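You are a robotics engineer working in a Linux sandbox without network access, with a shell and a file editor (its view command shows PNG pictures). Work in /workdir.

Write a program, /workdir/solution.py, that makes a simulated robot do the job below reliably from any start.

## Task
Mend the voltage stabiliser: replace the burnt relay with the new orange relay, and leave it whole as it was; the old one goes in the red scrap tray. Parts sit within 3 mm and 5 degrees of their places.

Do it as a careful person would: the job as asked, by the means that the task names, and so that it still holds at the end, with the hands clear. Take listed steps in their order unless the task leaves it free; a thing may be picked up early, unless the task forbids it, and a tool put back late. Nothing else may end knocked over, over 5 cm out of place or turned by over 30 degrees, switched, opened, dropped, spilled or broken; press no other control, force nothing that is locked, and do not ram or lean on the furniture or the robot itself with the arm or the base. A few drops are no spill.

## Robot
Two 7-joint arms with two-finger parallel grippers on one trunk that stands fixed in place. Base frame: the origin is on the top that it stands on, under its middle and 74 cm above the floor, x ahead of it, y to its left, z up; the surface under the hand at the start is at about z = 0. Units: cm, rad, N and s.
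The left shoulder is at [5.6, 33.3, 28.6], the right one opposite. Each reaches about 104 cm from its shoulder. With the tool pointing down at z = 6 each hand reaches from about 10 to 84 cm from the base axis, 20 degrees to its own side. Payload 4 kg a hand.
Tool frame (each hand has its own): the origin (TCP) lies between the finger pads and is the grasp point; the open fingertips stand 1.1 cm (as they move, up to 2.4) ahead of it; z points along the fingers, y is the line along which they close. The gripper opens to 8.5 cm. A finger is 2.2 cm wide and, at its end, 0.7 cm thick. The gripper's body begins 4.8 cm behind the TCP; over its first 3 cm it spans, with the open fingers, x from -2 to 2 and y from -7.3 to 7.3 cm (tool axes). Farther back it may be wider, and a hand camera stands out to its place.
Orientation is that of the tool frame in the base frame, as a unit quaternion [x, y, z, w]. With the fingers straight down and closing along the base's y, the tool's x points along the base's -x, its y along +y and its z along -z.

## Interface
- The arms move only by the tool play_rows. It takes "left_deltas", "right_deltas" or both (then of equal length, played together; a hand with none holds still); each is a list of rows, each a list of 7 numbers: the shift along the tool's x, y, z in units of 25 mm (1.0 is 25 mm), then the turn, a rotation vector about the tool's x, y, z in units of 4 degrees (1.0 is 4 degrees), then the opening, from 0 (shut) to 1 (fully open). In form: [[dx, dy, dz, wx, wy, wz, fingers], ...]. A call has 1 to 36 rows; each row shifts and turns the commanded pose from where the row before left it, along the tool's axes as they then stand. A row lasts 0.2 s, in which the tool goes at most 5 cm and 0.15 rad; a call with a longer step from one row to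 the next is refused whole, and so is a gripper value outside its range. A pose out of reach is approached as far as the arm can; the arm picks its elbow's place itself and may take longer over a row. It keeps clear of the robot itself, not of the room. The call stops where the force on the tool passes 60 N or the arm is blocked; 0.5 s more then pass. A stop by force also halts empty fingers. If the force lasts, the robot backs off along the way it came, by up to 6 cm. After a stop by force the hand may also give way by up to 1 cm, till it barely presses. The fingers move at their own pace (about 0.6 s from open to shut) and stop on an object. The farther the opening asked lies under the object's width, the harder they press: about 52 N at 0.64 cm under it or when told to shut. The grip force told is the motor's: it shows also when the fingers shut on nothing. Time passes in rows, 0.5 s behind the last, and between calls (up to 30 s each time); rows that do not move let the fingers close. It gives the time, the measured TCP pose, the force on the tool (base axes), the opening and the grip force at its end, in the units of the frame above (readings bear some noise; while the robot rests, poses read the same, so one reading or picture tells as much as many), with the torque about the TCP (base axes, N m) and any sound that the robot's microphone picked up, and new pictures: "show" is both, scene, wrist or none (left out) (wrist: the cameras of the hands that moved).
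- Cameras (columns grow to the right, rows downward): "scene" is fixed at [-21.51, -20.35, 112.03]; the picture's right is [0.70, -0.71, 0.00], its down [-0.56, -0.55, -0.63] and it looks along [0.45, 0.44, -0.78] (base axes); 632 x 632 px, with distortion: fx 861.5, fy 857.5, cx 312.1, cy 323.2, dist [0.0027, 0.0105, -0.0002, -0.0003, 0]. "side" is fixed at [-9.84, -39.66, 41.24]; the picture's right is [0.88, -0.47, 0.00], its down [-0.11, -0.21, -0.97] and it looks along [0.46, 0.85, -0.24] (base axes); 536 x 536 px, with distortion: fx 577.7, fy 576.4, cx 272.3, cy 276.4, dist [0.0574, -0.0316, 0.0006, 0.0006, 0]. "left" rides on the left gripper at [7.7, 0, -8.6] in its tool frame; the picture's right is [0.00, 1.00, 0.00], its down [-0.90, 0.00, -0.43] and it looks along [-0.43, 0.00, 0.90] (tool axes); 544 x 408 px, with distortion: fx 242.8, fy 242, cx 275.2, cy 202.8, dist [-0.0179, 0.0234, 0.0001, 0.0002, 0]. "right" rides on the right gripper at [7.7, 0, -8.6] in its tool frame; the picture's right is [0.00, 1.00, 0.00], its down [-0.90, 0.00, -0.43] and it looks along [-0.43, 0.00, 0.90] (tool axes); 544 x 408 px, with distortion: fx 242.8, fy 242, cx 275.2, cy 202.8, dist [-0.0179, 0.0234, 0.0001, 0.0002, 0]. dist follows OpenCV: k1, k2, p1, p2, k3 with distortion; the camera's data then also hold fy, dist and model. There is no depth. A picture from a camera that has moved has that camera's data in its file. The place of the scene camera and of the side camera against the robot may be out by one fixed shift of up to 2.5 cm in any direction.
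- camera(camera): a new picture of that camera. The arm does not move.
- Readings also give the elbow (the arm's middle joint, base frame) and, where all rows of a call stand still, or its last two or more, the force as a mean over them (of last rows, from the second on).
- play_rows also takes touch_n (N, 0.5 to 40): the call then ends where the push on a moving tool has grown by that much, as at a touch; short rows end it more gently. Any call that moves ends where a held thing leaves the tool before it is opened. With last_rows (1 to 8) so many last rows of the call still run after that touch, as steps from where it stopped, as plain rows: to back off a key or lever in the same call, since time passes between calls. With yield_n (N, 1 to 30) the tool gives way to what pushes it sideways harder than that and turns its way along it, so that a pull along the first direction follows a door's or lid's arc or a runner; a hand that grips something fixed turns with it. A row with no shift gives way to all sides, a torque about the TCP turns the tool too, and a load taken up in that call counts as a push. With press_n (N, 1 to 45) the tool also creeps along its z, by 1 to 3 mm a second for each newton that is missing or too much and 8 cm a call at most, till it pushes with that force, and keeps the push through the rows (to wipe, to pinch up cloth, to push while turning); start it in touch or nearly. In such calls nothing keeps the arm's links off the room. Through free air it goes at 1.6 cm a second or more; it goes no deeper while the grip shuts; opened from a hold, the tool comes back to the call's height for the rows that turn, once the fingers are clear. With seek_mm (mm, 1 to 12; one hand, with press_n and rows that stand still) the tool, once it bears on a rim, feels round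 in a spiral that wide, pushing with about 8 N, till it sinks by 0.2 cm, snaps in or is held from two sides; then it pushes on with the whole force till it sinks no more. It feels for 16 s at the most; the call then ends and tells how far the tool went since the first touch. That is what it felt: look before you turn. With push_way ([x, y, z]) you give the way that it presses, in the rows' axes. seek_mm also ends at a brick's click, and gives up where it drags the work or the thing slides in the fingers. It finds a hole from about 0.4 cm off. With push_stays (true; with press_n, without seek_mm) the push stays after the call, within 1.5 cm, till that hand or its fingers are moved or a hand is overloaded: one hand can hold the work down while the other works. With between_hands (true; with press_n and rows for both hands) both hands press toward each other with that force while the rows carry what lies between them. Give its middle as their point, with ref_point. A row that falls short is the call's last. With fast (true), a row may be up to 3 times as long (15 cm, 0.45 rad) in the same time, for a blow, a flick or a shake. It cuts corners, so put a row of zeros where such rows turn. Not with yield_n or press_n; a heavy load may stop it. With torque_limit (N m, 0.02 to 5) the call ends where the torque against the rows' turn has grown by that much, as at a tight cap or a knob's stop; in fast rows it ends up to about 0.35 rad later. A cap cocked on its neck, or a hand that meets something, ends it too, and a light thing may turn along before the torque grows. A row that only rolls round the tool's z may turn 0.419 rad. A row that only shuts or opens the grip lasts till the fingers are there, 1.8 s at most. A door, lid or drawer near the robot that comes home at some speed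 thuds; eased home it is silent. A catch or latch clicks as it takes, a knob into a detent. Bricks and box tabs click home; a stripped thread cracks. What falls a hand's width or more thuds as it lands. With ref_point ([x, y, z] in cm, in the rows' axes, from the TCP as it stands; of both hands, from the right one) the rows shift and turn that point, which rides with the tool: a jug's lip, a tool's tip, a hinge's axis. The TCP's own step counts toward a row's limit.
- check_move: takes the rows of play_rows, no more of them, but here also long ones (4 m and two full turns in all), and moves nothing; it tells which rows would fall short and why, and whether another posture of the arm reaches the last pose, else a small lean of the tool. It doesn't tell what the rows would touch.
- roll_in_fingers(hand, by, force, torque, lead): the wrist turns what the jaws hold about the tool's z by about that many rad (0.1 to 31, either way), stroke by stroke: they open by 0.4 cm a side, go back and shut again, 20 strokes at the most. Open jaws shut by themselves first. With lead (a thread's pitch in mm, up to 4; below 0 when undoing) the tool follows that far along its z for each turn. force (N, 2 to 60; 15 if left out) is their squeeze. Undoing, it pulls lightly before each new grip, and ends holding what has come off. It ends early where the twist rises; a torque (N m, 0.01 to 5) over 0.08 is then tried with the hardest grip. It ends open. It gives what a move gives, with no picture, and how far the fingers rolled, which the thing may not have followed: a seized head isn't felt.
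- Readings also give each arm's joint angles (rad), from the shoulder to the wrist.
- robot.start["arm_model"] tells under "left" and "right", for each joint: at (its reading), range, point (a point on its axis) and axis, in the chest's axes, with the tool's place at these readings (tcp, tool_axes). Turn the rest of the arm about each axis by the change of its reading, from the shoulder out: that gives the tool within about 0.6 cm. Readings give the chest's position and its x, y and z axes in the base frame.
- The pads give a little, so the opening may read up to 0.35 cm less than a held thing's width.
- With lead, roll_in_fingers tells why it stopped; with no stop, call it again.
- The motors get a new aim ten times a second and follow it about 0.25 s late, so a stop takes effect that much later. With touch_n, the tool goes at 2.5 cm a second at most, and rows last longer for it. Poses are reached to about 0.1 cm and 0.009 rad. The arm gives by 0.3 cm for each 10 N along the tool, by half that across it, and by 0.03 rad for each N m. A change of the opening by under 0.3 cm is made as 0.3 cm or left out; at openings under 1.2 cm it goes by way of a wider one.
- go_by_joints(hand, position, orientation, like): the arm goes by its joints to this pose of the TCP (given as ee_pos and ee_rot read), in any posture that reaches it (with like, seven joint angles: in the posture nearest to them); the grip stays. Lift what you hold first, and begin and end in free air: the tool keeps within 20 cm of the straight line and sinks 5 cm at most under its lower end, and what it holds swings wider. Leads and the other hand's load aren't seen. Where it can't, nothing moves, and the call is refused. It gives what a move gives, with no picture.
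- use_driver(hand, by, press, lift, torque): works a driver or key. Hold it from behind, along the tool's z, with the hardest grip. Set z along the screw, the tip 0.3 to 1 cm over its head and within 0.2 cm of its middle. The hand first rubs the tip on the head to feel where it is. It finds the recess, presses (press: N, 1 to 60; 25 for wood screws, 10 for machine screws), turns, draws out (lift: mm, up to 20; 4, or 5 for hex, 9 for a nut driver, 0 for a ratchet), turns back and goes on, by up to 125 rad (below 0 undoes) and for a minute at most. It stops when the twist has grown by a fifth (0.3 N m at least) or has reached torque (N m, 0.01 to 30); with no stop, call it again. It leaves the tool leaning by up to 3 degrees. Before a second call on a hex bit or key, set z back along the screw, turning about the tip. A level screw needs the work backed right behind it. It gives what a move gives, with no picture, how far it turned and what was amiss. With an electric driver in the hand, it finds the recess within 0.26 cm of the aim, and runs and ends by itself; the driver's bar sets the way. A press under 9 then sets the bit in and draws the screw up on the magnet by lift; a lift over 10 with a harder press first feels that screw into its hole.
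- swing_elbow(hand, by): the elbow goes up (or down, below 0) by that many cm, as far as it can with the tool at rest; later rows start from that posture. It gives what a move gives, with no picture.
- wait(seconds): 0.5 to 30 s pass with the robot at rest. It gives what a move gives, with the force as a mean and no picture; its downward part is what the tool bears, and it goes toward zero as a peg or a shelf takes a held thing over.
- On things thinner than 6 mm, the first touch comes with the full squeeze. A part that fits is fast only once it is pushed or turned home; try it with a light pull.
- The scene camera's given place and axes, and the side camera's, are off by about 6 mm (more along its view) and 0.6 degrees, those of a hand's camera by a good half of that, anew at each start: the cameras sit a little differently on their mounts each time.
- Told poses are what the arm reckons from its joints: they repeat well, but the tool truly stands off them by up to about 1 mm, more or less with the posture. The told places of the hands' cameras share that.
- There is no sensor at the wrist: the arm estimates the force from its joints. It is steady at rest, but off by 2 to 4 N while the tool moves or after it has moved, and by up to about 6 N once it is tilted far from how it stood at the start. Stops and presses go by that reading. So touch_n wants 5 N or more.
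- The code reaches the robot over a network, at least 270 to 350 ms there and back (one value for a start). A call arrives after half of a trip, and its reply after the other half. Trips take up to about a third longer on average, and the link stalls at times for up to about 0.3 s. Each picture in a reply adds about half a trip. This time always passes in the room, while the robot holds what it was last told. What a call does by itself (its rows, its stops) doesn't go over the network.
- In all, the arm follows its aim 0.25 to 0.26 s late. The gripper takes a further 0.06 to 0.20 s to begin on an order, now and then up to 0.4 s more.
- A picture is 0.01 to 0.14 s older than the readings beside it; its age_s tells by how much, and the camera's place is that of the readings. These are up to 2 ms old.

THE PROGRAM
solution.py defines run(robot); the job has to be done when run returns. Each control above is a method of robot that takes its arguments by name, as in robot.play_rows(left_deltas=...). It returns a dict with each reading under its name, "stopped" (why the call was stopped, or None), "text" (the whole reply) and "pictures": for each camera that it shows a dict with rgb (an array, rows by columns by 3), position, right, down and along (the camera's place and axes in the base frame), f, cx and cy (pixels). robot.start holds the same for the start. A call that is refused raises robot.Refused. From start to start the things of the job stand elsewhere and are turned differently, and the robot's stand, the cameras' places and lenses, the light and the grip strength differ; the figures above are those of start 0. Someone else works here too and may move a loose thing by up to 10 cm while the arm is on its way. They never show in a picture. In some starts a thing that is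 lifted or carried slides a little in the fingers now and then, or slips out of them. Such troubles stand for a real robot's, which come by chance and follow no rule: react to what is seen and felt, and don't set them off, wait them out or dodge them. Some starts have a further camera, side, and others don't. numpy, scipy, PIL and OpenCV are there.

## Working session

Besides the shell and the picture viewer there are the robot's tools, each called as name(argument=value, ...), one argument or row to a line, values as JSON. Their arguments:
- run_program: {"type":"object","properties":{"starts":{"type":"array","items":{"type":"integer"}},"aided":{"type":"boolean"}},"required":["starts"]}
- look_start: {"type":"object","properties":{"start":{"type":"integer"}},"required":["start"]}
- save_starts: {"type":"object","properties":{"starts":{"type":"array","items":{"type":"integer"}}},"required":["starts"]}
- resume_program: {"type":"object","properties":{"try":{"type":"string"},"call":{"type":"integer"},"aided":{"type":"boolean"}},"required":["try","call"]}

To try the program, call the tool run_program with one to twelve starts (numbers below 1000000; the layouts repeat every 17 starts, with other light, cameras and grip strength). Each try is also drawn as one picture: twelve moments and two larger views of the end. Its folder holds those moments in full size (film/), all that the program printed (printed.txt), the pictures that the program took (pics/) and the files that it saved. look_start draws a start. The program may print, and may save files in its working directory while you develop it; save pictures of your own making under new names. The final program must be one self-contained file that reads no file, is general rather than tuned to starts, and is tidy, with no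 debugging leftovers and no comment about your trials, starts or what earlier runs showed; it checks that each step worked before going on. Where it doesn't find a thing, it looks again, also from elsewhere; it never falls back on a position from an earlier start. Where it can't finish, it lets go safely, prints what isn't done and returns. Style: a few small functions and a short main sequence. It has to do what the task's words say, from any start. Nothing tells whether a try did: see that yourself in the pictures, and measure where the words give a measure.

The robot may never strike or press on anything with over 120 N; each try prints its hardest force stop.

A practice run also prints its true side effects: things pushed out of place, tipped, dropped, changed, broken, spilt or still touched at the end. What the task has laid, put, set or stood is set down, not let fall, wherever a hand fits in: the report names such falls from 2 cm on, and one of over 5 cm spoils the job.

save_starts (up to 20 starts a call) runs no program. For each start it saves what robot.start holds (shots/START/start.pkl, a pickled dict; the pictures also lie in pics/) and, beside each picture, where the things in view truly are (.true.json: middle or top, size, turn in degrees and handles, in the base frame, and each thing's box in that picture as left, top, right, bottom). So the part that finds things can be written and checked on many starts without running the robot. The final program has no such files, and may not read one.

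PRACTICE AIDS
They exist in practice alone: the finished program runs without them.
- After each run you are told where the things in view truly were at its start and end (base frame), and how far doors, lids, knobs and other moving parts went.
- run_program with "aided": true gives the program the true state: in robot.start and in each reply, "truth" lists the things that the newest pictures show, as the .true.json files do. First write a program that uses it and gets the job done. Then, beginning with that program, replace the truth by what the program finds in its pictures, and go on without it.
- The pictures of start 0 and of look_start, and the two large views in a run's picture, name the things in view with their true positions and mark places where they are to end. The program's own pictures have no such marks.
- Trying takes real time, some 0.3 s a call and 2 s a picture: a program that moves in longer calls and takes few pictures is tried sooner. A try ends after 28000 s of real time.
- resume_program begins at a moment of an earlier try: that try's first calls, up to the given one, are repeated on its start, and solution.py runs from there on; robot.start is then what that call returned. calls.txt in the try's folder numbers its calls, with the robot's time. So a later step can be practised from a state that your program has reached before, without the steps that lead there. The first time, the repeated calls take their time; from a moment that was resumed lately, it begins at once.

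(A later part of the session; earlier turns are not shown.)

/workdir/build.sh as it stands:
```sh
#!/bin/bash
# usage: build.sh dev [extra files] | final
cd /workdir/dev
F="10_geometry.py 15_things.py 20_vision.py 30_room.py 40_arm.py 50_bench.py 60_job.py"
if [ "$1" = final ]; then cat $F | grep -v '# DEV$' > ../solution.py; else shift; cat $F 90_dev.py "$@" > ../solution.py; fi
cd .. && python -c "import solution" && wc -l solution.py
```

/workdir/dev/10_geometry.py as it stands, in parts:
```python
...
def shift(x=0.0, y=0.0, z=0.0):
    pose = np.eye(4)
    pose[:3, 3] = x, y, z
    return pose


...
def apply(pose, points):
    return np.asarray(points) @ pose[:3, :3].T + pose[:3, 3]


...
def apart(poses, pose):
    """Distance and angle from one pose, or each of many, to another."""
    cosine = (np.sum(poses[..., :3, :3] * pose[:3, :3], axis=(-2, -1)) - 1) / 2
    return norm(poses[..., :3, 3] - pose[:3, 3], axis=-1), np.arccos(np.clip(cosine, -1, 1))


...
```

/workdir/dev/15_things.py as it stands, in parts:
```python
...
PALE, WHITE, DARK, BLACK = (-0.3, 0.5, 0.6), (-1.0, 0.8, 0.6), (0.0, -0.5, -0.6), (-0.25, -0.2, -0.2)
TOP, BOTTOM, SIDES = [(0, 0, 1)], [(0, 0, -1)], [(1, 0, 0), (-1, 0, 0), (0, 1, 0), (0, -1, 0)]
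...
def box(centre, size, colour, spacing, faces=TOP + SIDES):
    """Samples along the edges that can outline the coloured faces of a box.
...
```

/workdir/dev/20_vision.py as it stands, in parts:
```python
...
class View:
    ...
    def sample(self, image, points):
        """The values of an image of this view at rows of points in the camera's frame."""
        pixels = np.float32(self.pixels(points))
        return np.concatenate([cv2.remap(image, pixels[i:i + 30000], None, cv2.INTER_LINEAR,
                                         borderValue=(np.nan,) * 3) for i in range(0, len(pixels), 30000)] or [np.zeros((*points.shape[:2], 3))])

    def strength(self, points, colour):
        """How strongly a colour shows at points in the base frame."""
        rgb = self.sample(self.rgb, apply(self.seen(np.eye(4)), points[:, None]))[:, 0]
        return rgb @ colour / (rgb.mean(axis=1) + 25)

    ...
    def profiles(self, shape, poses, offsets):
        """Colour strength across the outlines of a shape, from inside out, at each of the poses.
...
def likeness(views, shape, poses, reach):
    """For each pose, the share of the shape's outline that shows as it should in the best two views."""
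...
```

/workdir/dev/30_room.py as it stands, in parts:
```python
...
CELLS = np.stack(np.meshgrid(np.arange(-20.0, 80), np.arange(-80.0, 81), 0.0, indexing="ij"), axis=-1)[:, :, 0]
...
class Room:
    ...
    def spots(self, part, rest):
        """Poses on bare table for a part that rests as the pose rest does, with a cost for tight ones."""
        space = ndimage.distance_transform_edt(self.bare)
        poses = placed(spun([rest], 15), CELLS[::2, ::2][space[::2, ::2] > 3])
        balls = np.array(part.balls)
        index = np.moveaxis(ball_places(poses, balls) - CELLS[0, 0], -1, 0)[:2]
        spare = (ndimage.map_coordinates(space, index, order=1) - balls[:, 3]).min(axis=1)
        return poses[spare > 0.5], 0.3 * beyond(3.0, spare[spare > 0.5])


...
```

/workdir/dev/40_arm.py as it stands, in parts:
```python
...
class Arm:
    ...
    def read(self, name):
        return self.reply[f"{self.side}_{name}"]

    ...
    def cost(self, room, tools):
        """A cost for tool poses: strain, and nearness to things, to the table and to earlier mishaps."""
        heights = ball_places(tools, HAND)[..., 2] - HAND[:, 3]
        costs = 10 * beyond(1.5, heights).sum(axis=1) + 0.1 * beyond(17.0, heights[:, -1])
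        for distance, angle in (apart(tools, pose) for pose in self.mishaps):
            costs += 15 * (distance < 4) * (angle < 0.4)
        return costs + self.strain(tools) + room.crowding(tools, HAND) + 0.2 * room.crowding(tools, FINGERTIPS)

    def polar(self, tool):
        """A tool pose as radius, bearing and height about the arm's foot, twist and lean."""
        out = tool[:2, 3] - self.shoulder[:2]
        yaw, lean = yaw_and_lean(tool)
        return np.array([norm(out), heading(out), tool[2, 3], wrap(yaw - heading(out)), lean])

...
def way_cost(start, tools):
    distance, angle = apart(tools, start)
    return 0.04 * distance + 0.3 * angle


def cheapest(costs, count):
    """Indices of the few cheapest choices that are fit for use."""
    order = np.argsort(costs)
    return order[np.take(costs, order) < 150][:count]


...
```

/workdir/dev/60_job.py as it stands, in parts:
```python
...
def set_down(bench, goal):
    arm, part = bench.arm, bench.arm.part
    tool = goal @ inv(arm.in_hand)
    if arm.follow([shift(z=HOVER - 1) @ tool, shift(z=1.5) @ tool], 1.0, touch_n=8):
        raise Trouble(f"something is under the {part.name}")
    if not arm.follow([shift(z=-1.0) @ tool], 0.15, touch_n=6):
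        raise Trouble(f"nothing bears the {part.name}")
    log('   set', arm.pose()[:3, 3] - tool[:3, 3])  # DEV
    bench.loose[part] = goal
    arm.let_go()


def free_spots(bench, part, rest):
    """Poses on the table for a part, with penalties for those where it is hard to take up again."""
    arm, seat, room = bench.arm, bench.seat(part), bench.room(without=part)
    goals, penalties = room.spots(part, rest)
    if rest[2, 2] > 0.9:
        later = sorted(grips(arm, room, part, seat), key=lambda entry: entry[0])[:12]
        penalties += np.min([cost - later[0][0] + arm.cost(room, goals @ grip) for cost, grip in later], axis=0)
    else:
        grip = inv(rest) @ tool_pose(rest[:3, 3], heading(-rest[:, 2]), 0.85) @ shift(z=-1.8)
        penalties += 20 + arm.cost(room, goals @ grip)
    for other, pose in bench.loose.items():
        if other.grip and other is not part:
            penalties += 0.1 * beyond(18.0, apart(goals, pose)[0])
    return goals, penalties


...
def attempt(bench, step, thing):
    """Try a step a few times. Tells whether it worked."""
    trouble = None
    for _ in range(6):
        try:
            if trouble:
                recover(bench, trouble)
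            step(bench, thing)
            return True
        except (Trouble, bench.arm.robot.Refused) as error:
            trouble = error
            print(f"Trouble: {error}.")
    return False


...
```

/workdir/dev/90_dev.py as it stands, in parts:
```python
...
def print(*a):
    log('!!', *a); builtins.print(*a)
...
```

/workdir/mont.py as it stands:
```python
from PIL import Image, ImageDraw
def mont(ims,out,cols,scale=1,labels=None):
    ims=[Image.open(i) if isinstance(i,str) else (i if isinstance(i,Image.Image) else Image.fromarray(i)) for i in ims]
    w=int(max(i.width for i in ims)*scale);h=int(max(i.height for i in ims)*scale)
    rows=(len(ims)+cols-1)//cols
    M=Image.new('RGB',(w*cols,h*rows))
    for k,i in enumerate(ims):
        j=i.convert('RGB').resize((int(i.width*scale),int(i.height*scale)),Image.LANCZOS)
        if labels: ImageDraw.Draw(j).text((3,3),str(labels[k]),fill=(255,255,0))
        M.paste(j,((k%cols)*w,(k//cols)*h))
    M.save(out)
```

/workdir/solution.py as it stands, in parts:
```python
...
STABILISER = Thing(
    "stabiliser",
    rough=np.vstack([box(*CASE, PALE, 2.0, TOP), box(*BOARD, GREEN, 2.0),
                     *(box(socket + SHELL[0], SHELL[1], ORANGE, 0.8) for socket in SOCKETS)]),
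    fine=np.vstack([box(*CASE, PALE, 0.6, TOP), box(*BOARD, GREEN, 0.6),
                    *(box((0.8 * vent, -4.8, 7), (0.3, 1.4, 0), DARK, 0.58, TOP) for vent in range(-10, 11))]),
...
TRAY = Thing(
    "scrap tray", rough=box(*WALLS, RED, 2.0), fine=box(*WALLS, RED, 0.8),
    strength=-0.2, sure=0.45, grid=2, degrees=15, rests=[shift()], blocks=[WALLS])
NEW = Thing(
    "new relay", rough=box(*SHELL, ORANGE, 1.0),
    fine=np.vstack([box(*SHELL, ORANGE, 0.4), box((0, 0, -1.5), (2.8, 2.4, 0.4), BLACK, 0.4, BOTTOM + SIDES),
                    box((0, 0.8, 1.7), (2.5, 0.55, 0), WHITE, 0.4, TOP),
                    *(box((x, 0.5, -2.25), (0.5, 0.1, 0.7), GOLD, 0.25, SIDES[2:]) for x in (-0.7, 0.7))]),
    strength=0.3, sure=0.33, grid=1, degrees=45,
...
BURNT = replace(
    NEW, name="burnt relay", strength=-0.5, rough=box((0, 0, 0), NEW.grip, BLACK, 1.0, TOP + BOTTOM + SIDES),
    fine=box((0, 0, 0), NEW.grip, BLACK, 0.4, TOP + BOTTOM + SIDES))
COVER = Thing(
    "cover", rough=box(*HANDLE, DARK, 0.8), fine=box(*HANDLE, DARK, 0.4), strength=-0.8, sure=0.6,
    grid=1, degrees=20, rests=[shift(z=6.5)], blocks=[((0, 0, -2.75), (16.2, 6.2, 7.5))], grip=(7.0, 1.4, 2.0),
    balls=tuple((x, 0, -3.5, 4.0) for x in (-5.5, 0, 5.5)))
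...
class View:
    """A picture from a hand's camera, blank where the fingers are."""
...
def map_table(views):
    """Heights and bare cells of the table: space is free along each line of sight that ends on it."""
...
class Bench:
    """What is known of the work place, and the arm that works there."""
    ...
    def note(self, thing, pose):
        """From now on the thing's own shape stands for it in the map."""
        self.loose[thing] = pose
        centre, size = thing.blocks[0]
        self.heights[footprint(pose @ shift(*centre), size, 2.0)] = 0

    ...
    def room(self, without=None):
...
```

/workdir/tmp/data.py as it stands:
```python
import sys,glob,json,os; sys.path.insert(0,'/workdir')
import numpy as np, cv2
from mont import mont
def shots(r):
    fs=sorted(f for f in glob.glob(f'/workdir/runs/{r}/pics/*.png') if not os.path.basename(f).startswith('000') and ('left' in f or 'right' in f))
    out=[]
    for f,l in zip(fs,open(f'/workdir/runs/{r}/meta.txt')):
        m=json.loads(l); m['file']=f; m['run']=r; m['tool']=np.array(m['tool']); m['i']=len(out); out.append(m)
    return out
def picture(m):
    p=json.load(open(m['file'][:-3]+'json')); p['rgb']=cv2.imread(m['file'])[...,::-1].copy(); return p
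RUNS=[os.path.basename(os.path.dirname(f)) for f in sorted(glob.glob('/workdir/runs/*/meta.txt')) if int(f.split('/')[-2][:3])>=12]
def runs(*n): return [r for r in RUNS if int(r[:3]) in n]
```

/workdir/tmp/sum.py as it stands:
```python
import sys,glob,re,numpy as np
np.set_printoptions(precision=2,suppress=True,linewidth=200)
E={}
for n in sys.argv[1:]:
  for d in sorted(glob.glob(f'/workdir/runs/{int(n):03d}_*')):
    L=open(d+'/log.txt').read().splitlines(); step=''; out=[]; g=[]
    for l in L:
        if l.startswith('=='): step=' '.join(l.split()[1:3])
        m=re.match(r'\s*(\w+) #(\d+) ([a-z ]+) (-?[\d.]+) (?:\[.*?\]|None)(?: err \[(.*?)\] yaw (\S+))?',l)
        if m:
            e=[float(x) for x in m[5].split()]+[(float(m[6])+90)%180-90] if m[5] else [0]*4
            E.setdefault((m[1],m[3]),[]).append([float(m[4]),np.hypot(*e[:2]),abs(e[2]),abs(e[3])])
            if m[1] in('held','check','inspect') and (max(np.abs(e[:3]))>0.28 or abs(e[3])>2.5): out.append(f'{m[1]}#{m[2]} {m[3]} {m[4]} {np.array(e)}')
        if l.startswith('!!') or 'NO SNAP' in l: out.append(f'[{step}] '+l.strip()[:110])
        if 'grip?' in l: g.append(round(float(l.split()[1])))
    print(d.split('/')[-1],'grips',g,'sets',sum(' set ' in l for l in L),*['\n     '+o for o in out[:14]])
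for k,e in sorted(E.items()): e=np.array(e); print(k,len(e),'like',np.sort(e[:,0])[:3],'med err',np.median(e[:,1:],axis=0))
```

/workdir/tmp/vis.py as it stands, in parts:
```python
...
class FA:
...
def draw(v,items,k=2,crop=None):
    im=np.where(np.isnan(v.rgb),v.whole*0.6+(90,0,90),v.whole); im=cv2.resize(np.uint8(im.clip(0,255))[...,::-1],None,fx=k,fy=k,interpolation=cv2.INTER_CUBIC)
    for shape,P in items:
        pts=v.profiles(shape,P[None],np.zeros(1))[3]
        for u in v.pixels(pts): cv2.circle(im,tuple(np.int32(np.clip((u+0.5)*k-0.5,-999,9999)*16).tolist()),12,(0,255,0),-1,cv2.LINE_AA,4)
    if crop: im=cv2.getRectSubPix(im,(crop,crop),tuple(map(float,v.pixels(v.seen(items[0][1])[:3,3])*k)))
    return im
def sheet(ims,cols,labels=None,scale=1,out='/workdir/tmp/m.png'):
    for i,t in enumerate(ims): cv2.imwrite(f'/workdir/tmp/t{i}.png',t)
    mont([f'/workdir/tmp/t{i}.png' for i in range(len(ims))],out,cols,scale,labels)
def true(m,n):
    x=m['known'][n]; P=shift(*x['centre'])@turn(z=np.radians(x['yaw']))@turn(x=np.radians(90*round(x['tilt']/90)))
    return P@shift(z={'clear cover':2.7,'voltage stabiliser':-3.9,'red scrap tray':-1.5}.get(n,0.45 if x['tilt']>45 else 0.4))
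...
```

```bash
cd /workdir && grep "grip?" runs/021_start37/log.txt | awk '!s[$0]++' | head -12; cd tmp && cat > maps.py <<'EOF'
import sys,pickle; sys.path.insert(0,'/workdir')
from data import *
import solution as s
from solution import *
from vis import FA, sheet
import builtins; print=builtins.print; s.log=lambda *a: None
class R:
    Refused=KeyError
    start=pickle.load(open('/workdir/shots/5/start.pkl','rb'))
    def check_move(s,**k): return {}
TH={t.name:t for t in (STABILISER,TRAY,NEW,BURNT,COVER)}
def sview(m):
    a=FA(); a.mount_error=np.array(m['mount']); a.m=m; return View(a,picture(m))
def bench_at(r,i):
    S=shots(r); b=Bench(R()); b.arm,b.idle_arm=b.idle_arm,b.arm
    b.heights,b.bare=map_table([sview(m) for m in S[:4]])
    for m in (S[10],S[i]):
        b.loose={}
        for n,p in m['loose'].items(): b.note(TH[n],np.array(p))
    return b,S
def mapim(room):
    im=cv2.applyColorMap(np.uint8(room.heights.clip(0,27)*9),cv2.COLORMAP_JET); im[room.bare]=255
    im[::10,::10]=0
    return cv2.resize(im[::-1,:30:-1],None,fx=4,fy=4,interpolation=0)
if __name__=='__main__':
    ims=[]
    for r in runs(*map(int,sys.argv[1:])):
        if len(shots(r))>10: b,S=bench_at(r,10); ims+=[mapim(b.room())]
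    sheet(ims+[cv2.imread(S[1]['file']),cv2.imread(S[3]['file'])],3)
EOF
python maps.py 20 21
```

```text
   grip? 39.5 [43.96 -1.08  2.84 -2.73  0.09] [  2.  -14.    1.2] [47.2  -1.65  2.84 -1.75  0.09]
   grip? 6.2 [47.42 -1.64  2.85  1.38 -0.61] [ -2.  -20.    2.6] [52.96 -1.69  3.55 -1.19  0.96]
   grip? 6.3 [47.47 -1.63  2.74 -1.77  0.79] [  0.  -20.    2.6] [52.8  -1.66  3.77  1.92 -0.79]
   grip? 6.8 [47.44 -1.64  2.81  1.37 -0.7 ] [  0.  -20.    2.6] [52.77 -1.66  3.66 -1.22  0.87]
   grip? 7.1 [47.48 -1.63  2.65 -1.77  0.87] [  0.  -20.    2.6] [52.83 -1.66  3.86  1.92 -0.7 ]
   grip? 7.8 [47.4  -1.64  2.88  1.38 -0.52] [ -4.  -18.    2.6] [51.68 -1.73  3.42 -1.41  1.05]
   grip? 2.1 [19.57 -0.82 15.22  2.33  0.  ] [34.  12.   6.5] [34.99 -0.64  8.22  2.21  0.  ]
   grip? 14.5 [19.86 -0.83 11.12 -0.79 -0.26] [23.26 40.1   3.  ] [19.06  0.38  4.62 -0.39 -0.26]
   grip? 11.5 [51.76 -1.76  4.25  0.18  0.17] [19.42 18.77  9.5 ] [19.76 -0.83 11.15  2.35  0.17]
   grip? 17.1 [51.9  -1.76  4.27  0.18  0.09] [19.42 18.77  9.5 ] [19.66 -0.82 11.17  2.34  0.09]
   grip? 18.8 [51.9  -1.76  4.27 -2.96 -0.09] [19.42 18.77  9.5 ] [19.66 -0.82 11.17 -0.8  -0.09]
   grip? 19.9 [51.76 -1.76  4.25 -2.96 -0.17] [19.42 18.77  9.5 ] [19.76 -0.83 11.15 -0.8  -0.17]
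```

View /workdir/tmp/m.png

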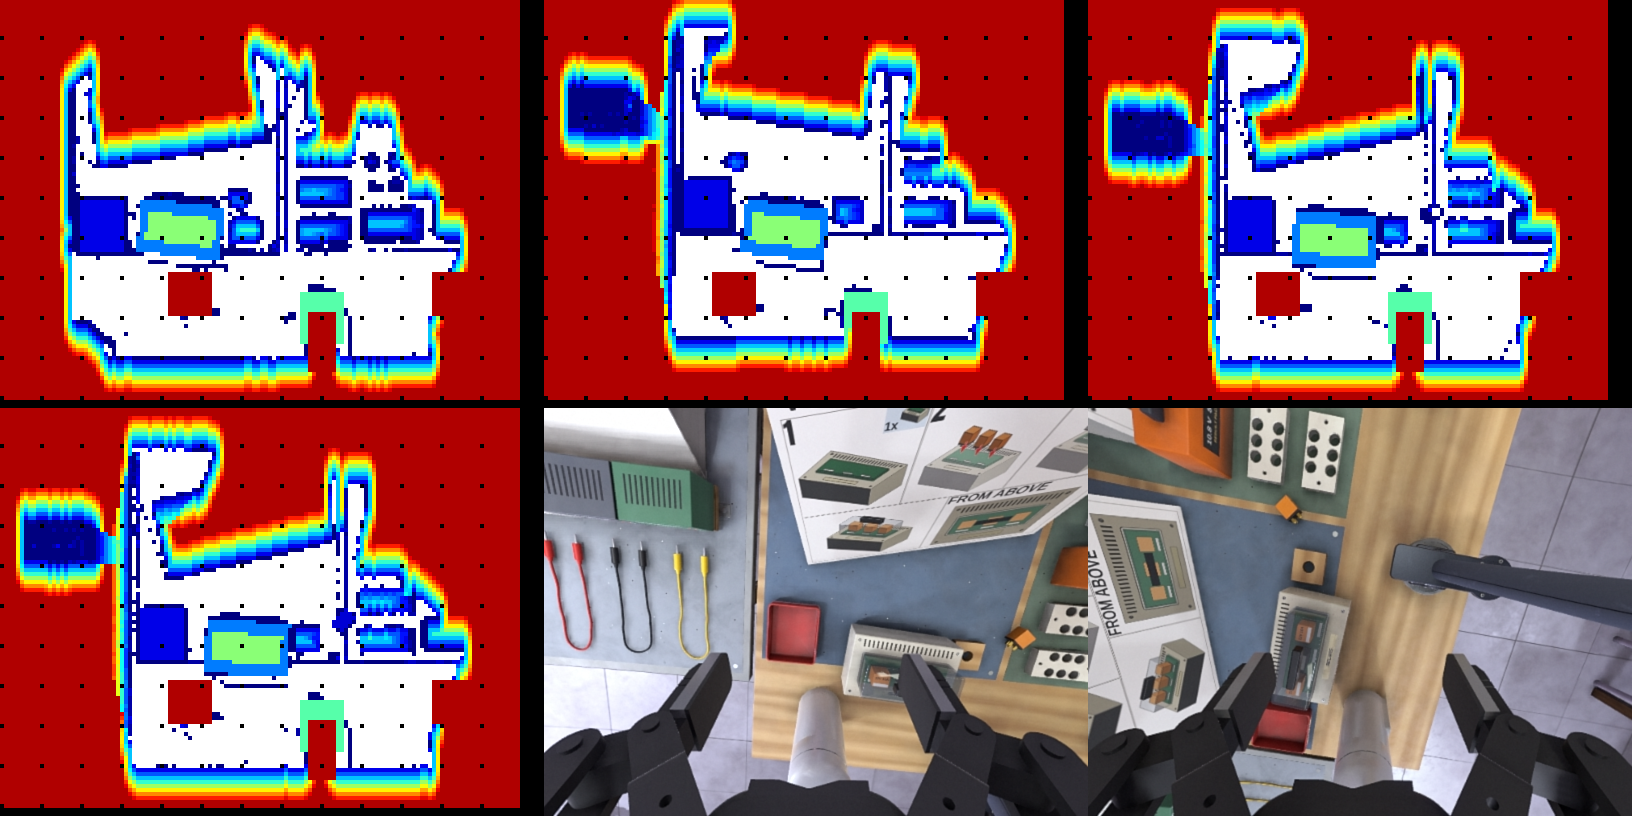

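```bash
cd /workdir && python - <<'EOF'
j=open('dev/60_job.py').read()
j=j.replace('''    goals, penalties = room.spots(part, rest)
''','''    goals, penalties = room.spots(part, rest)
    penalties += 0.1 * apart(goals, seat)[0]
''')
j=j.replace("shift(z=-1.0) @ tool], 0.15","shift(z=-2.5) @ tool], 0.15").replace("for _ in range(6):\n        try:","for _ in range(8):\n        try:")
open('dev/60_job.py','w').write(j)
r=open('dev/30_room.py').read()
r=r.replace('''        """Poses on bare table for a part that rests as the pose rest does, with a cost for tight ones."""
        space = ndimage.distance_transform_edt(self.bare)''','''        """Poses on the bare table ahead for a part in that resting pose, with a cost for tight ones."""
        space = ndimage.distance_transform_edt(self.bare & (CELLS[..., 0] > 4))''')
open('dev/30_room.py','w').write(r)
EOF
./build.sh dev
```

```text
992 solution.py
```

run_program(
  starts=[37,36,21,25],
  aided=true,
)

```text
start 37: the program ran to its end; ended at 374 s after 166 calls; force stops 0; side effects: none; picture: runs/022_start37/film.png
truly, at the start (base frame, cm): voltage stabiliser middle [19.4, 18.8, 3.9], turned -93.0 degrees; orange relay middle [19.7, 23.7, 9.1], turned 87.0 degrees; orange relay middle [19.2, 13.8, 9.1], turned 87.0 degrees; orange relay middle [26.3, -5.4, 1.2], turned 51.0 degrees; clear cover middle [19.4, 18.8, 10.8], turned -93.0 degrees; burnt relay middle [19.4, 18.8, 9.1], turned 87.0 degrees; red scrap tray top [23.3, 40.0, 0.4], turned 90.0 degrees; leaflet middle [51.2, 19.9, 13.3], turned -77.0 degrees; orange pack cover middle [41.3, -15.5, 6.6], turned -90.0 degrees; relay block middle [21.8, 4.0, 0.8], turned -90.0 degrees; cell holder middle [31.3, -15.5, 0.9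], turned -90.0 degrees; yellow banana plug middle [35.7, 58.2, 0.6], turned 90.0 degrees; red scrap tray middle [23.3, 40.0, 1.5], turned -90.0 degrees; cell holder middle [21.8, -15.5, 0.9], turned -90.0 degrees; yellow banana plug middle [35.7, 63.4, 0.6], turned 90.0 degrees
truly, at the end (base frame, cm): voltage stabiliser middle [19.4, 18.7, 3.9], turned -93.0 degrees; orange relay middle [19.7, 23.7, 9.1], turned 87.0 degrees; orange relay middle [19.2, 13.8, 9.1], turned 87.0 degrees; orange relay middle [19.4, 18.7, 9.1], turned 87.0 degrees; clear cover middle [19.4, 18.7, 10.8], turned -93.0 degrees; burnt relay middle [23.1, 39.9, 2.6], turned 180.0 degrees; red scrap tray top [23.3, 40.0, 0.4], turned 90.0 degrees; relay block middle [21.8, 4.0, 0.8], turned -90.0 degrees; red scrap tray middle [23.3, 40.0, 1.5], turned -90.0 degrees; teal cell middle [26.6, -45.8, 3.8], turned -60.0 degrees; teal cell middle [26.6, -50.0, 3.8], turned 80.0 degrees; teal cell middle [22.0, -45.8, 3.8], turned 160.0 degrees; leaflet middle [51.2, 19.9, 13.3], turned -77.0 degrees; teal cell middle [22.0, -50.0, 3.8], turned 90.0 degrees; teal cell middle [26.6, -54.2, 3.8], turned 10.0 degrees; fuse block middle [34.8, -38.7, 0.7], turned -90.0 degrees
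Trouble: the new relay is not where it was.

start 36: the program ran to its end; ended at 295 s after 129 calls; force stops 0; side effects: none; picture: runs/022_start36/film.png
truly, at the start (base frame, cm): voltage stabiliser middle [21.8, 20.2, 3.9], turned -96.0 degrees; orange relay middle [22.3, 25.2, 9.1], turned 84.0 degrees; orange relay middle [21.2, 15.3, 9.1], turned 84.0 degrees; orange relay middle [39.3, 32.8, 1.2], turned -31.0 degrees; clear cover middle [21.8, 20.2, 10.8], turned -96.0 degrees; burnt relay middle [21.8, 20.2, 9.1], turned 84.0 degrees; red scrap tray top [28.3, 40.0, 0.4], turned 90.0 degrees; leaflet middle [58.4, 20.2, 13.3], turned -98.0 degrees; orange pack cover middle [46.3, -15.5, 6.6], turned -90.0 degrees; yellow banana plug middle [40.7, 58.2, 0.6], turned 90.0 degrees; relay block middle [26.8, 4.0, 0.8], turned -90.0 degrees; red scrap tray middle [28.3, 40.0, 1.5], turned -90.0 degrees; yellow banana plug middle [40.7, 63.4, 0.6], turned 90.0 degrees; cell holder middle [36.3, -15.5, 0.9], turned -90.0 degrees; yellow banana lead middle [28.4, 60.8, 0.3]; black banana plug middle [40.7, 70.2, 0.6], turned 90.0 degrees
truly, at the end (base frame, cm): voltage stabiliser middle [21.8, 20.2, 3.9], turned -96.0 degrees; orange relay middle [22.3, 25.2, 9.1], turned 84.0 degrees; orange relay middle [21.2, 15.3, 9.1], turned 84.0 degrees; orange relay middle [21.8, 20.2, 9.1], turned 84.0 degrees; clear cover middle [21.8, 20.2, 10.8], turned -96.0 degrees; burnt relay middle [28.3, 40.2, 2.6], turned 120.0 degrees; red scrap tray top [28.3, 40.0, 0.4], turned 90.0 degrees; relay block middle [26.8, 4.0, 0.8], turned -90.0 degrees; red scrap tray middle [28.3, 40.0, 1.5], turned -90.0 degrees; teal cell middle [31.6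, -45.8, 3.8], turned -60.0 degrees; teal cell middle [27.0, -45.8, 3.8], turned 160.0 degrees; teal cell middle [31.6, -50.0, 3.8], turned 80.0 degrees; teal cell middle [27.0, -50.0, 3.8], turned 90.0 degrees; teal cell middle [31.6, -54.2, 3.8], turned 10.0 degrees; blue spacer middle [37.3, -32.5, 1.5], turned 90.0 degrees; fuse block middle [39.8, -38.7, 0.7], turned -90.0 degrees

start 21: the program ran to its end; ended at 348 s after 312 calls; force stops 0; side effects: stab burnt is still touched; picture: runs/022_start21/film.png
truly, at the start (base frame, cm): voltage stabiliser middle [19.0, 20.6, 3.9], turned -94.0 degrees; orange relay middle [19.3, 25.6, 9.1], turned 86.0 degrees; orange relay middle [18.6, 15.7, 9.1], turned 86.0 degrees; orange relay middle [30.9, 13.6, 1.2], turned -143.0 degrees; clear cover middle [19.0, 20.6, 10.8], turned -94.0 degrees; burnt relay middle [19.0, 20.6, 9.1], turned 86.0 degrees; red scrap tray top [35.5, 25.5, 0.4], turned 59.0 degrees; orange pack cover middle [46.3, -15.5, 6.6], turned -90.0 degrees; relay block middle [26.8, 4.0, 0.8], turned -90.0 degrees; leaflet middle [59.4, 23.2, 13.3], turned -80.0 degrees; cell holder middle [36.3, -15.5, 0.9], turned -90.0 degrees; yellow banana plug middle [40.7, 58.2, 0.6], turned 90.0 degrees; red scrap tray middle [35.5, 25.5, 1.5], turned -121.0 degrees; cell holder middle [26.8, -15.5, 0.9], turned -90.0 degrees; yellow banana plug middle [40.7, 63.4, 0.6], turned 90.0 degrees; yellow banana lead middle [28.4, 60.8, 0.3]
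truly, at the end (base frame, cm): voltage stabiliser middle [19.0, 20.6, 3.9], turned -94.0 degrees; orange relay middle [19.3, 25.6, 9.1], turned 86.0 degrees; orange relay middle [18.6, 15.7, 9.1], turned 86.0 degrees; orange relay middle [39.9, 7.9, 2.2], turned 150.0 degrees; clear cover middle [34.2, 40.0, 3.8], turned 180.0 degrees; burnt relay middle [35.6, 25.2, 47.6], turned 89.0 degrees; red scrap tray top [35.5, 25.5, 0.4], turned 59.0 degrees; teal cell middle [31.6, -45.8, 3.8], turned -60.0 degrees; teal cell middle [27.0, -45.8, 3.8], turned 160.0 degrees; teal cell middle [31.6, -50.0, 3.8], turned 80.0 degrees; teal cell middle [27.0, -50.0, 3.8], turned 90.0 degrees; teal cell middle [31.6, -54.2, 3.8], turned 10.0 degrees; blue spacer middle [37.3, -32.5, 1.5], turned 90.0 degrees; cell block middle [29.3, -50.0, 1.2], turned -90.0 degrees; fuse block middle [39.8, -38.7, 0.7], turned -90.0 degrees; green contact board middle [41.0, -50.0, 2.1], turned -90.0 degrees
Trouble: something is under the burnt relay.
Trouble: the left hand finds no way to its place.
Trouble: the left hand finds no way to its place.
Trouble: the left hand finds no way to its place.
Trouble: the left hand finds no way to its place.
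Trouble: the left hand finds no way to its place.
Trouble: the left hand finds no way to its place.
Trouble: the left hand finds no way to its place.
Not done: scrap the burnt relay.
Not done: fit the new relay.
Not done: fit the cover.

start 25: the program ran to its end; ended at 579 s after 268 calls; force stops 0; side effects: stab cover is still touched; picture: runs/022_start25/film.png
truly, at the start (base frame, cm): voltage stabiliser middle [22.1, 35.3, 3.9], turned -96.0 degrees; orange relay middle [22.6, 40.3, 9.1], turned 84.0 degrees; orange relay middle [21.6, 30.3, 9.1], turned 84.0 degrees; orange relay middle [29.9, 21.2, 1.2], turned -10.0 degrees; clear cover middle [22.1, 35.3, 10.8], turned -96.0 degrees; burnt relay middle [22.1, 35.3, 9.1], turned 84.0 degrees; red scrap tray top [23.3, 55.0, 0.4], turned 90.0 degrees; orange pack cover middle [41.3, -0.5, 6.6], turned -90.0 degrees; cell holder middle [31.3, -0.5, 0.9], turned -90.0 degrees; leaflet middle [50.5, 36.0, 13.3], turned -81.0 degrees; yellow banana plug middle [35.7, 73.2, 0.6], turned 90.0 degrees; cell holder middle [21.8, -0.5, 0.9], turned -90.0 degrees; red scrap tray middle [23.3, 55.0, 1.5], turned -90.0 degrees; yellow banana plug middle [35.7, 78.4, 0.6], turned 90.0 degrees; blue spacer middle [32.3, -12.5, 1.5], turned 90.0 degrees; black thumb nut middle [38.3, -12.5, 0.8], turned 90.0 degrees
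truly, at the end (base frame, cm): voltage stabiliser middle [22.1, 35.3, 3.9], turned -96.0 degrees; orange relay middle [22.6, 40.3, 9.1], turned 84.0 degrees; orange relay middle [21.6, 30.3, 9.1], turned 84.0 degrees; orange relay middle [36.0, 20.0, 2.2], turned 0.0 degrees; clear cover middle [22.2, 35.4, 16.8], turned -96.0 degrees; burnt relay middle [22.1, 35.3, 9.1], turned 84.0 degrees; red scrap tray top [23.3, 55.0, 0.4], turned 90.0 degrees; relay block middle [21.8, 19.0, 0.8], turned -90.0 degrees; red scrap tray middle [23.3, 55.0, 1.5], turned -90.0 degrees; leaflet middle [50.5, 36.0, 13.3], turned -81.0 degrees; teal cell middle [26.6, -39.2, 3.8], turned 10.0 degrees; teal cell middle [26.6, -35.0, 3.8], turned 80.0 degrees; teal cell middle [26.6, -30.8, 3.8], turned -60.0 degrees; teal cell middle [22.0, -35.0, 3.8], turned 90.0 degrees; green contact board middle [36.0, -35.0, 2.1], turned -90.0 degrees; teal cell middle [22.0, -30.8, 3.8], turned 160.0 degrees
Trouble: the cover has left the fingers.
Trouble: the burnt relay did not go between the fingers.
Trouble: the burnt relay did not go between the fingers.
Trouble: the burnt relay did not go between the fingers.
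Trouble: the burnt relay is not properly between the fingers.
Trouble: the burnt relay is not properly between the fingers.
Trouble: the burnt relay is not properly between the fingers.
Trouble: the burnt relay is not properly between the fingers.
Trouble: the burnt relay is not properly between the fingers.
Not done: scrap the burnt relay.
Not done: fit the new relay.
Not done: fit the cover.
```

```bash
cd /workdir && python tmp/sum.py 22
```

```text
022_start21 grips [29, 9, 6, 11] sets 3 
     held#22 burnt relay 0 [ 0.03 -0.04  2.31  0.  ] 
     [scrap burnt] !! Trouble: something is under the burnt relay. 
     [scrap burnt] !! Trouble: the left hand finds no way to its place. 
     [scrap burnt] !! Trouble: the left hand finds no way to its place. 
     [scrap burnt] !! Trouble: the left hand finds no way to its place. 
     [scrap burnt] !! Trouble: the left hand finds no way to its place. 
     [scrap burnt] !! Trouble: the left hand finds no way to its place. 
     [scrap burnt] !! Trouble: the left hand finds no way to its place. 
     [scrap burnt] !! Trouble: the left hand finds no way to its place. 
     [scrap burnt] !! Not done: scrap the burnt relay. 
     [scrap burnt] !! Not done: fit the new relay. 
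     [scrap burnt] !! Not done: fit the cover.
022_start25 grips [40, 14, 8, 14, 15, 16, 17, 17, 17, 17, 17] sets 2 
     [take_off cover] !! Trouble: the cover has left the fingers. 
     inspect#22 cover 0.76 [ 7.02 -1.27 -7.1  -4.3 ] 
     [scrap burnt] !! Trouble: the burnt relay did not go between the fingers. 
     [scrap burnt] !! Trouble: the burnt relay did not go between the fingers. 
     [scrap burnt] !! Trouble: the burnt relay did not go between the fingers. 
     [scrap burnt] !! Trouble: the burnt relay is not properly between the fingers. 
     [scrap burnt] !! Trouble: the burnt relay is not properly between the fingers. 
     [scrap burnt] !! Trouble: the burnt relay is not properly between the fingers. 
     [scrap burnt] !! Trouble: the burnt relay is not properly between the fingers. 
     [scrap burnt] !! Trouble: the burnt relay is not properly between the fingers. 
     [scrap burnt] !! Not done: scrap the burnt relay. 
     [scrap burnt] !! Not done: fit the new relay. 
     [scrap burnt] !! Not done: fit the cover.
022_start36 grips [16, 6, 6, 12, 8, 3] sets 3
022_start37 grips [42, 28, 9, 7, 14, 10, 3] sets 4 
     check#10 new relay 0.09 [-5.18 -1.37  0.    2.9 ] 
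     [stand_up new] !! Trouble: the new relay is not where it was.
('check', 'cover') 5 like [0.99 1.   1.  ] med err [0.09 0.   0.3 ]
('check', 'new relay') 17 like [0.09 0.63 0.67] med err [0.05 0.   0.2 ]
('check', 'scrap tray') 5 like [0.66 0.72 0.73] med err [0.14 0.   0.2 ]
('check', 'stabiliser') 19 like [0.6  0.67 0.67] med err [0.05 0.   0.1 ]
('confirm', 'cover') 2 like [1. 1.] med err [0.13 0.   0.3 ]
('confirm', 'new relay') 9 like [0.53 0.54 0.58] med err [0.05 0.   0.2 ]
('confirm', 'stabiliser') 16 like [0.36 0.4  0.43] med err [0.06 0.   0.1 ]
('guess', 'cover') 1 like [0.8] med err [6.7  6.39 0.1 ]
('guess', 'new relay') 5 like [0.64 0.81 0.82] med err [0.03 0.   0.8 ]
('guess', 'scrap tray') 4 like [0.69 0.87 0.91] med err [0.1  0.   0.35]
('guess', 'stabiliser') 11 like [0.58 0.62 0.62] med err [0.02 0.   0.2 ]
('held', 'burnt relay') 3 like [0. 0. 0.] med err [0.08 0.03 0.1 ]
('held', 'cover') 4 like [0. 0. 0.] med err [0.12 0.02 0.35]
('held', 'new relay') 4 like [0. 0. 0.] med err [0.12 0.07 0.35]
('inspect', 'cover') 1 like [0.76] med err [7.13 7.1  4.3 ]
('inspect', 'new relay') 5 like [0.8  0.85 0.87] med err [0.06 0.   0.4 ]
('inspect', 'scrap tray') 4 like [0.95 0.97 0.97] med err [0.11 0.   0.25]
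('inspect', 'stabiliser') 11 like [0.84 0.85 0.87] med err [0.04 0.   0.1 ]
('seated', 'cover') 2 like [0.75 0.96] med err [0.1  0.   0.25]
('seated', 'new relay') 2 like [0.45 0.59] med err [0.1  0.03 0.25]
```

```bash
cd /workdir && grep -A12 "== scrap" runs/022_start21/log.txt | cut -c1-140; grep -A12 "== take_off" runs/022_start25/log.txt | cut -c1-140; sed -n 66,76p runs/022_start25/calls.txt | tr '\n' ';'; cd tmp; python - <<'EOF'
from vis import *
A=shots('022_start21'); B=shots('022_start25')
sheet([cv2.imread(m['file']) for m in (A[21],A[22],B[17],B[18],B[19],B[20],B[21],B[22])],4,scale=0.75)
EOF
```

```text
== scrap burnt relay t 214.6 cpu 43
   grip? 11.2 [18.2  -0.78 11.12 -0.85 -0.26] [35.54 25.48  3.  ] [30.58 -0.26  4.62 -1.32 -0.26]
check #20 stabiliser 0.89 [18.92 20.64  0.  ] err [-0.08  0.04  0.  ] yaw -179.7 tilt 0/0
confirm #21 stabiliser 0.4 [18.92 20.64  0.  ] err [-0.08  0.04  0.  ] yaw -179.7 tilt 0/0
   held #22 burnt relay 0 [35.53 25.46  9.04] err [ 0.03 -0.04  2.31] yaw -0.0 tilt 0/1
check #22 scrap tray 0.73 [35.59 25.54  0.  ] err [0.09 0.04 0.  ] yaw -0.0 tilt 0/0
!! Trouble: something is under the burnt relay.
!! Trouble: the left hand finds no way to its place.
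!! Trouble: the left hand finds no way to its place.
!! Trouble: the left hand finds no way to its place.
!! Trouble: the left hand finds no way to its place.
!! Trouble: the left hand finds no way to its place.
!! Trouble: the left hand finds no way to its place.
== take_off cover t 171.7 cpu 45
   grip? 7.6 [16.43  0.17 15.42  1.3  -0.26] [10.  14.   6.5] [19.85 -1.37  8.42 -0.2  -0.26]
check #16 stabiliser 0.83 [22.16 35.33  0.  ] err [0.06 0.03 0.  ] yaw 180.0 tilt 0/0
confirm #17 stabiliser 0.43 [22.16 35.33  0.  ] err [0.06 0.03 0.  ] yaw 180.0 tilt 0/0
!! Trouble: the cover has left the fingers.
   guess #20 cover 0.8 [29.08 35.25  7.2 ] err [ 6.7   0.01 -6.39] yaw -179.9 tilt 6/0
inspect #22 cover 0.76 [29.12 34.03  6.5 ] err [ 7.02 -1.27 -7.1 ] yaw 175.7 tilt 0/0
== single_out burnt relay t 224.2 cpu 52
   orange [ 0.1  -0.26  0.06]
== scrap burnt relay t 230.7 cpu 53
   grip? 13.9 [16.52  0.18 11.02  1.28 -0.44] [23.22 55.04  3.  ] [28.42  0.89  4.52 -0.89 -0.44]
check #24 stabiliser 0.82 [22.14 35.3   0.  ] err [0.04 0.   0.  ] yaw 179.9 tilt 0/0
!! Trouble: the burnt relay did not go between the fingers.
66 179.6 s play_rows;67 182.9 s play_rows;68 183.2 s camera;69 184.8 s play_rows;70 187.3 s play_rows;71 188.5 s play_rows;72 189.9 s play_rows;73 191.6 s play_rows;74 192.1 s check_move;75 198.1 s play_rows;76 198.4 s camera;
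```

View /workdir/tmp/m.png

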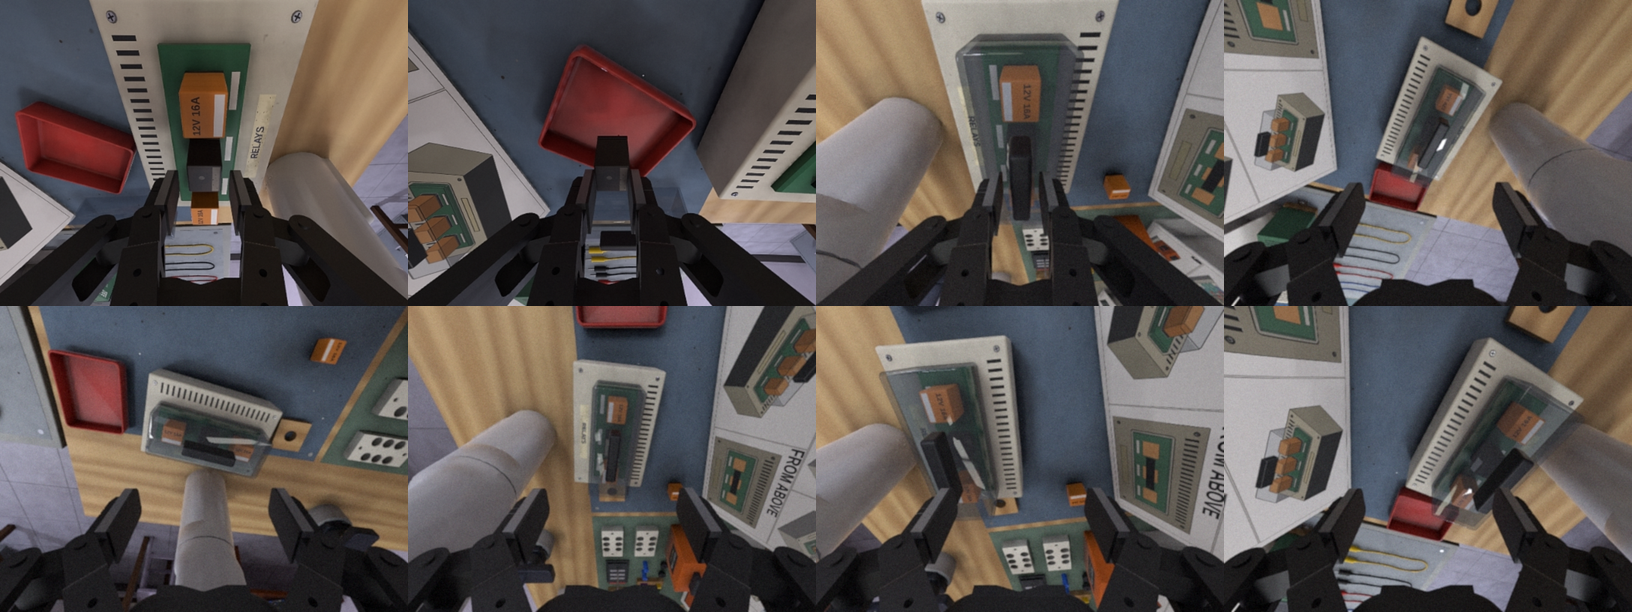

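```bash
cd /workdir/tmp && cat > t.py <<'EOF'
from maps import *
b,S=bench_at('022_start21',22); arm=b.arm; T=S[22]['tool']; arm.pose=lambda:T; arm.part=BURNT; arm.in_hand=inv(T)@np.array(S[22]['held']); b.seated=set(); b.seats[BURNT]=b.seats[NEW]
goals,pen=map(np.concatenate,zip(*(free_spots(b,BURNT,r) for r in BURNT.rests[:3]))); tools=goals@inv(arm.in_hand); room=b.room()
c=pen+arm.cost(room,tools)+way_cost(T,tools)
for i in cheapest(c,30)[::6]: print(c[i].round(1),goals[i][:3,3],arm.polar(tools[i]))
print(arm.polar(T))
from vis import true,draw
ims=[]
for r,idx in (('022_start25',(18,19,20,21,22)),):
  S=shots(r); V=[sview(S[i]) for i in idx]; T=true(S[22],'clear cover')
  print([likeness([v],COVER.fine,T[None],0.2)[0].round(2) for v in V],[likeness([v],COVER.rough,T[None],0.8)[0].round(2) for v in V],[v.strength(apply(T,[(0,0,0.25)]),DARK) for v in V])
# hood edge contrast
H=box((0,0,-3.75),(16.2,6.2,5.5),(1,0,0),1.0,TOP+SIDES+BOTTOM); D=[]
for r in runs(19,21,22):
  for m in shots(r):
    if 'cover' in m['loose'] and m['tag'].startswith('check') and norm(np.array(m['loose']['cover'])[:2,3]-m['tool'][:2,3])<3 or (r=='022_start25' and 18<=m['i']<=20):
        v=sview(m); T=true(m,'clear cover'); _,_,_,pts,ac=v.profiles(H,T[None],np.zeros(1))
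        rgb=v.sample(v.rgb,pts[:,None]+np.array([-0.6,0.5])[:,None]*ac[:,None]); D+=list(rgb[np.isfinite(rgb).all((1,2))].reshape(-1,6)); ims.append(draw(v,[(H,T),(COVER.fine,T)],2,560))
D=np.array(D); o=D[:,3:]
for n,k in (('wood',(o[:,0]>1.3*o[:,2])),('mat',o[:,2]>1.25*o[:,0]),('white',(o.min(1)>110)&(np.ptp(o,axis=1)<25))): print(n,k.sum(),np.median(D[k],0).round(),(D[k,:3]-D[k,3:]).std(0).round())
sheet(ims[:8],4,scale=0.7)
EOF
python t.py; grep -n "" ../runs/022_start21/calls.txt | sed -n '88,96p;122,128p' | tr '\n' ';'
```

```text
3.0 [16.   4.   2.6] [31.09 -1.24  4.22 -0.33 -0.26]
3.3 [16.   2.   2.6] [32.99 -1.26  4.22 -0.31 -0.26]
3.4 [16.   6.   2.6] [29.22 -1.22  4.22 -0.09 -0.26]
3.4 [16.   2.   2.6] [32.87 -1.27  4.22 -0.83 -0.26]
3.6 [14.   2.   2.6] [32.39 -1.31  4.22  0.53 -0.26]
[30.58 -0.26 10.66 -1.32 -0.26]
[np.float64(0.79), np.float64(0.91), np.float64(0.89), np.float64(0.36), np.float64(0.44)] [np.float64(0.51), np.float64(0.98), np.float64(0.9), np.float64(0.53), np.float64(0.58)] [array([-0.85]), array([-0.73]), array([-0.7]), array([-0.7]), array([nan])]
wood 212 [ 95.  87.  88. 153. 123.  92.] [22. 20. 16.]
mat 86 [ 81.  85.  96.  80.  92. 109.] [20. 20. 19.]
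white 53 [ 67.  73.  71. 148. 143. 135.] [16. 15. 13.]
88:88 225.9 s play_rows;89:89 228.6 s play_rows;90:90 229.9 s play_rows;91:91 230.6 s check_move;92:92 233.5 s play_rows;93:93 233.8 s camera;94:94 237.0 s play_rows;95:95 238.4 s play_rows;96:96 239.9 s check_move;122:122 251.3 s check_move;123:123 251.8 s check_move;124:124 252.2 s check_move;125:125 252.7 s check_move;126:126 254.1 s play_rows;127:127 255.3 s check_move;128:128 255.7 s check_move;
```

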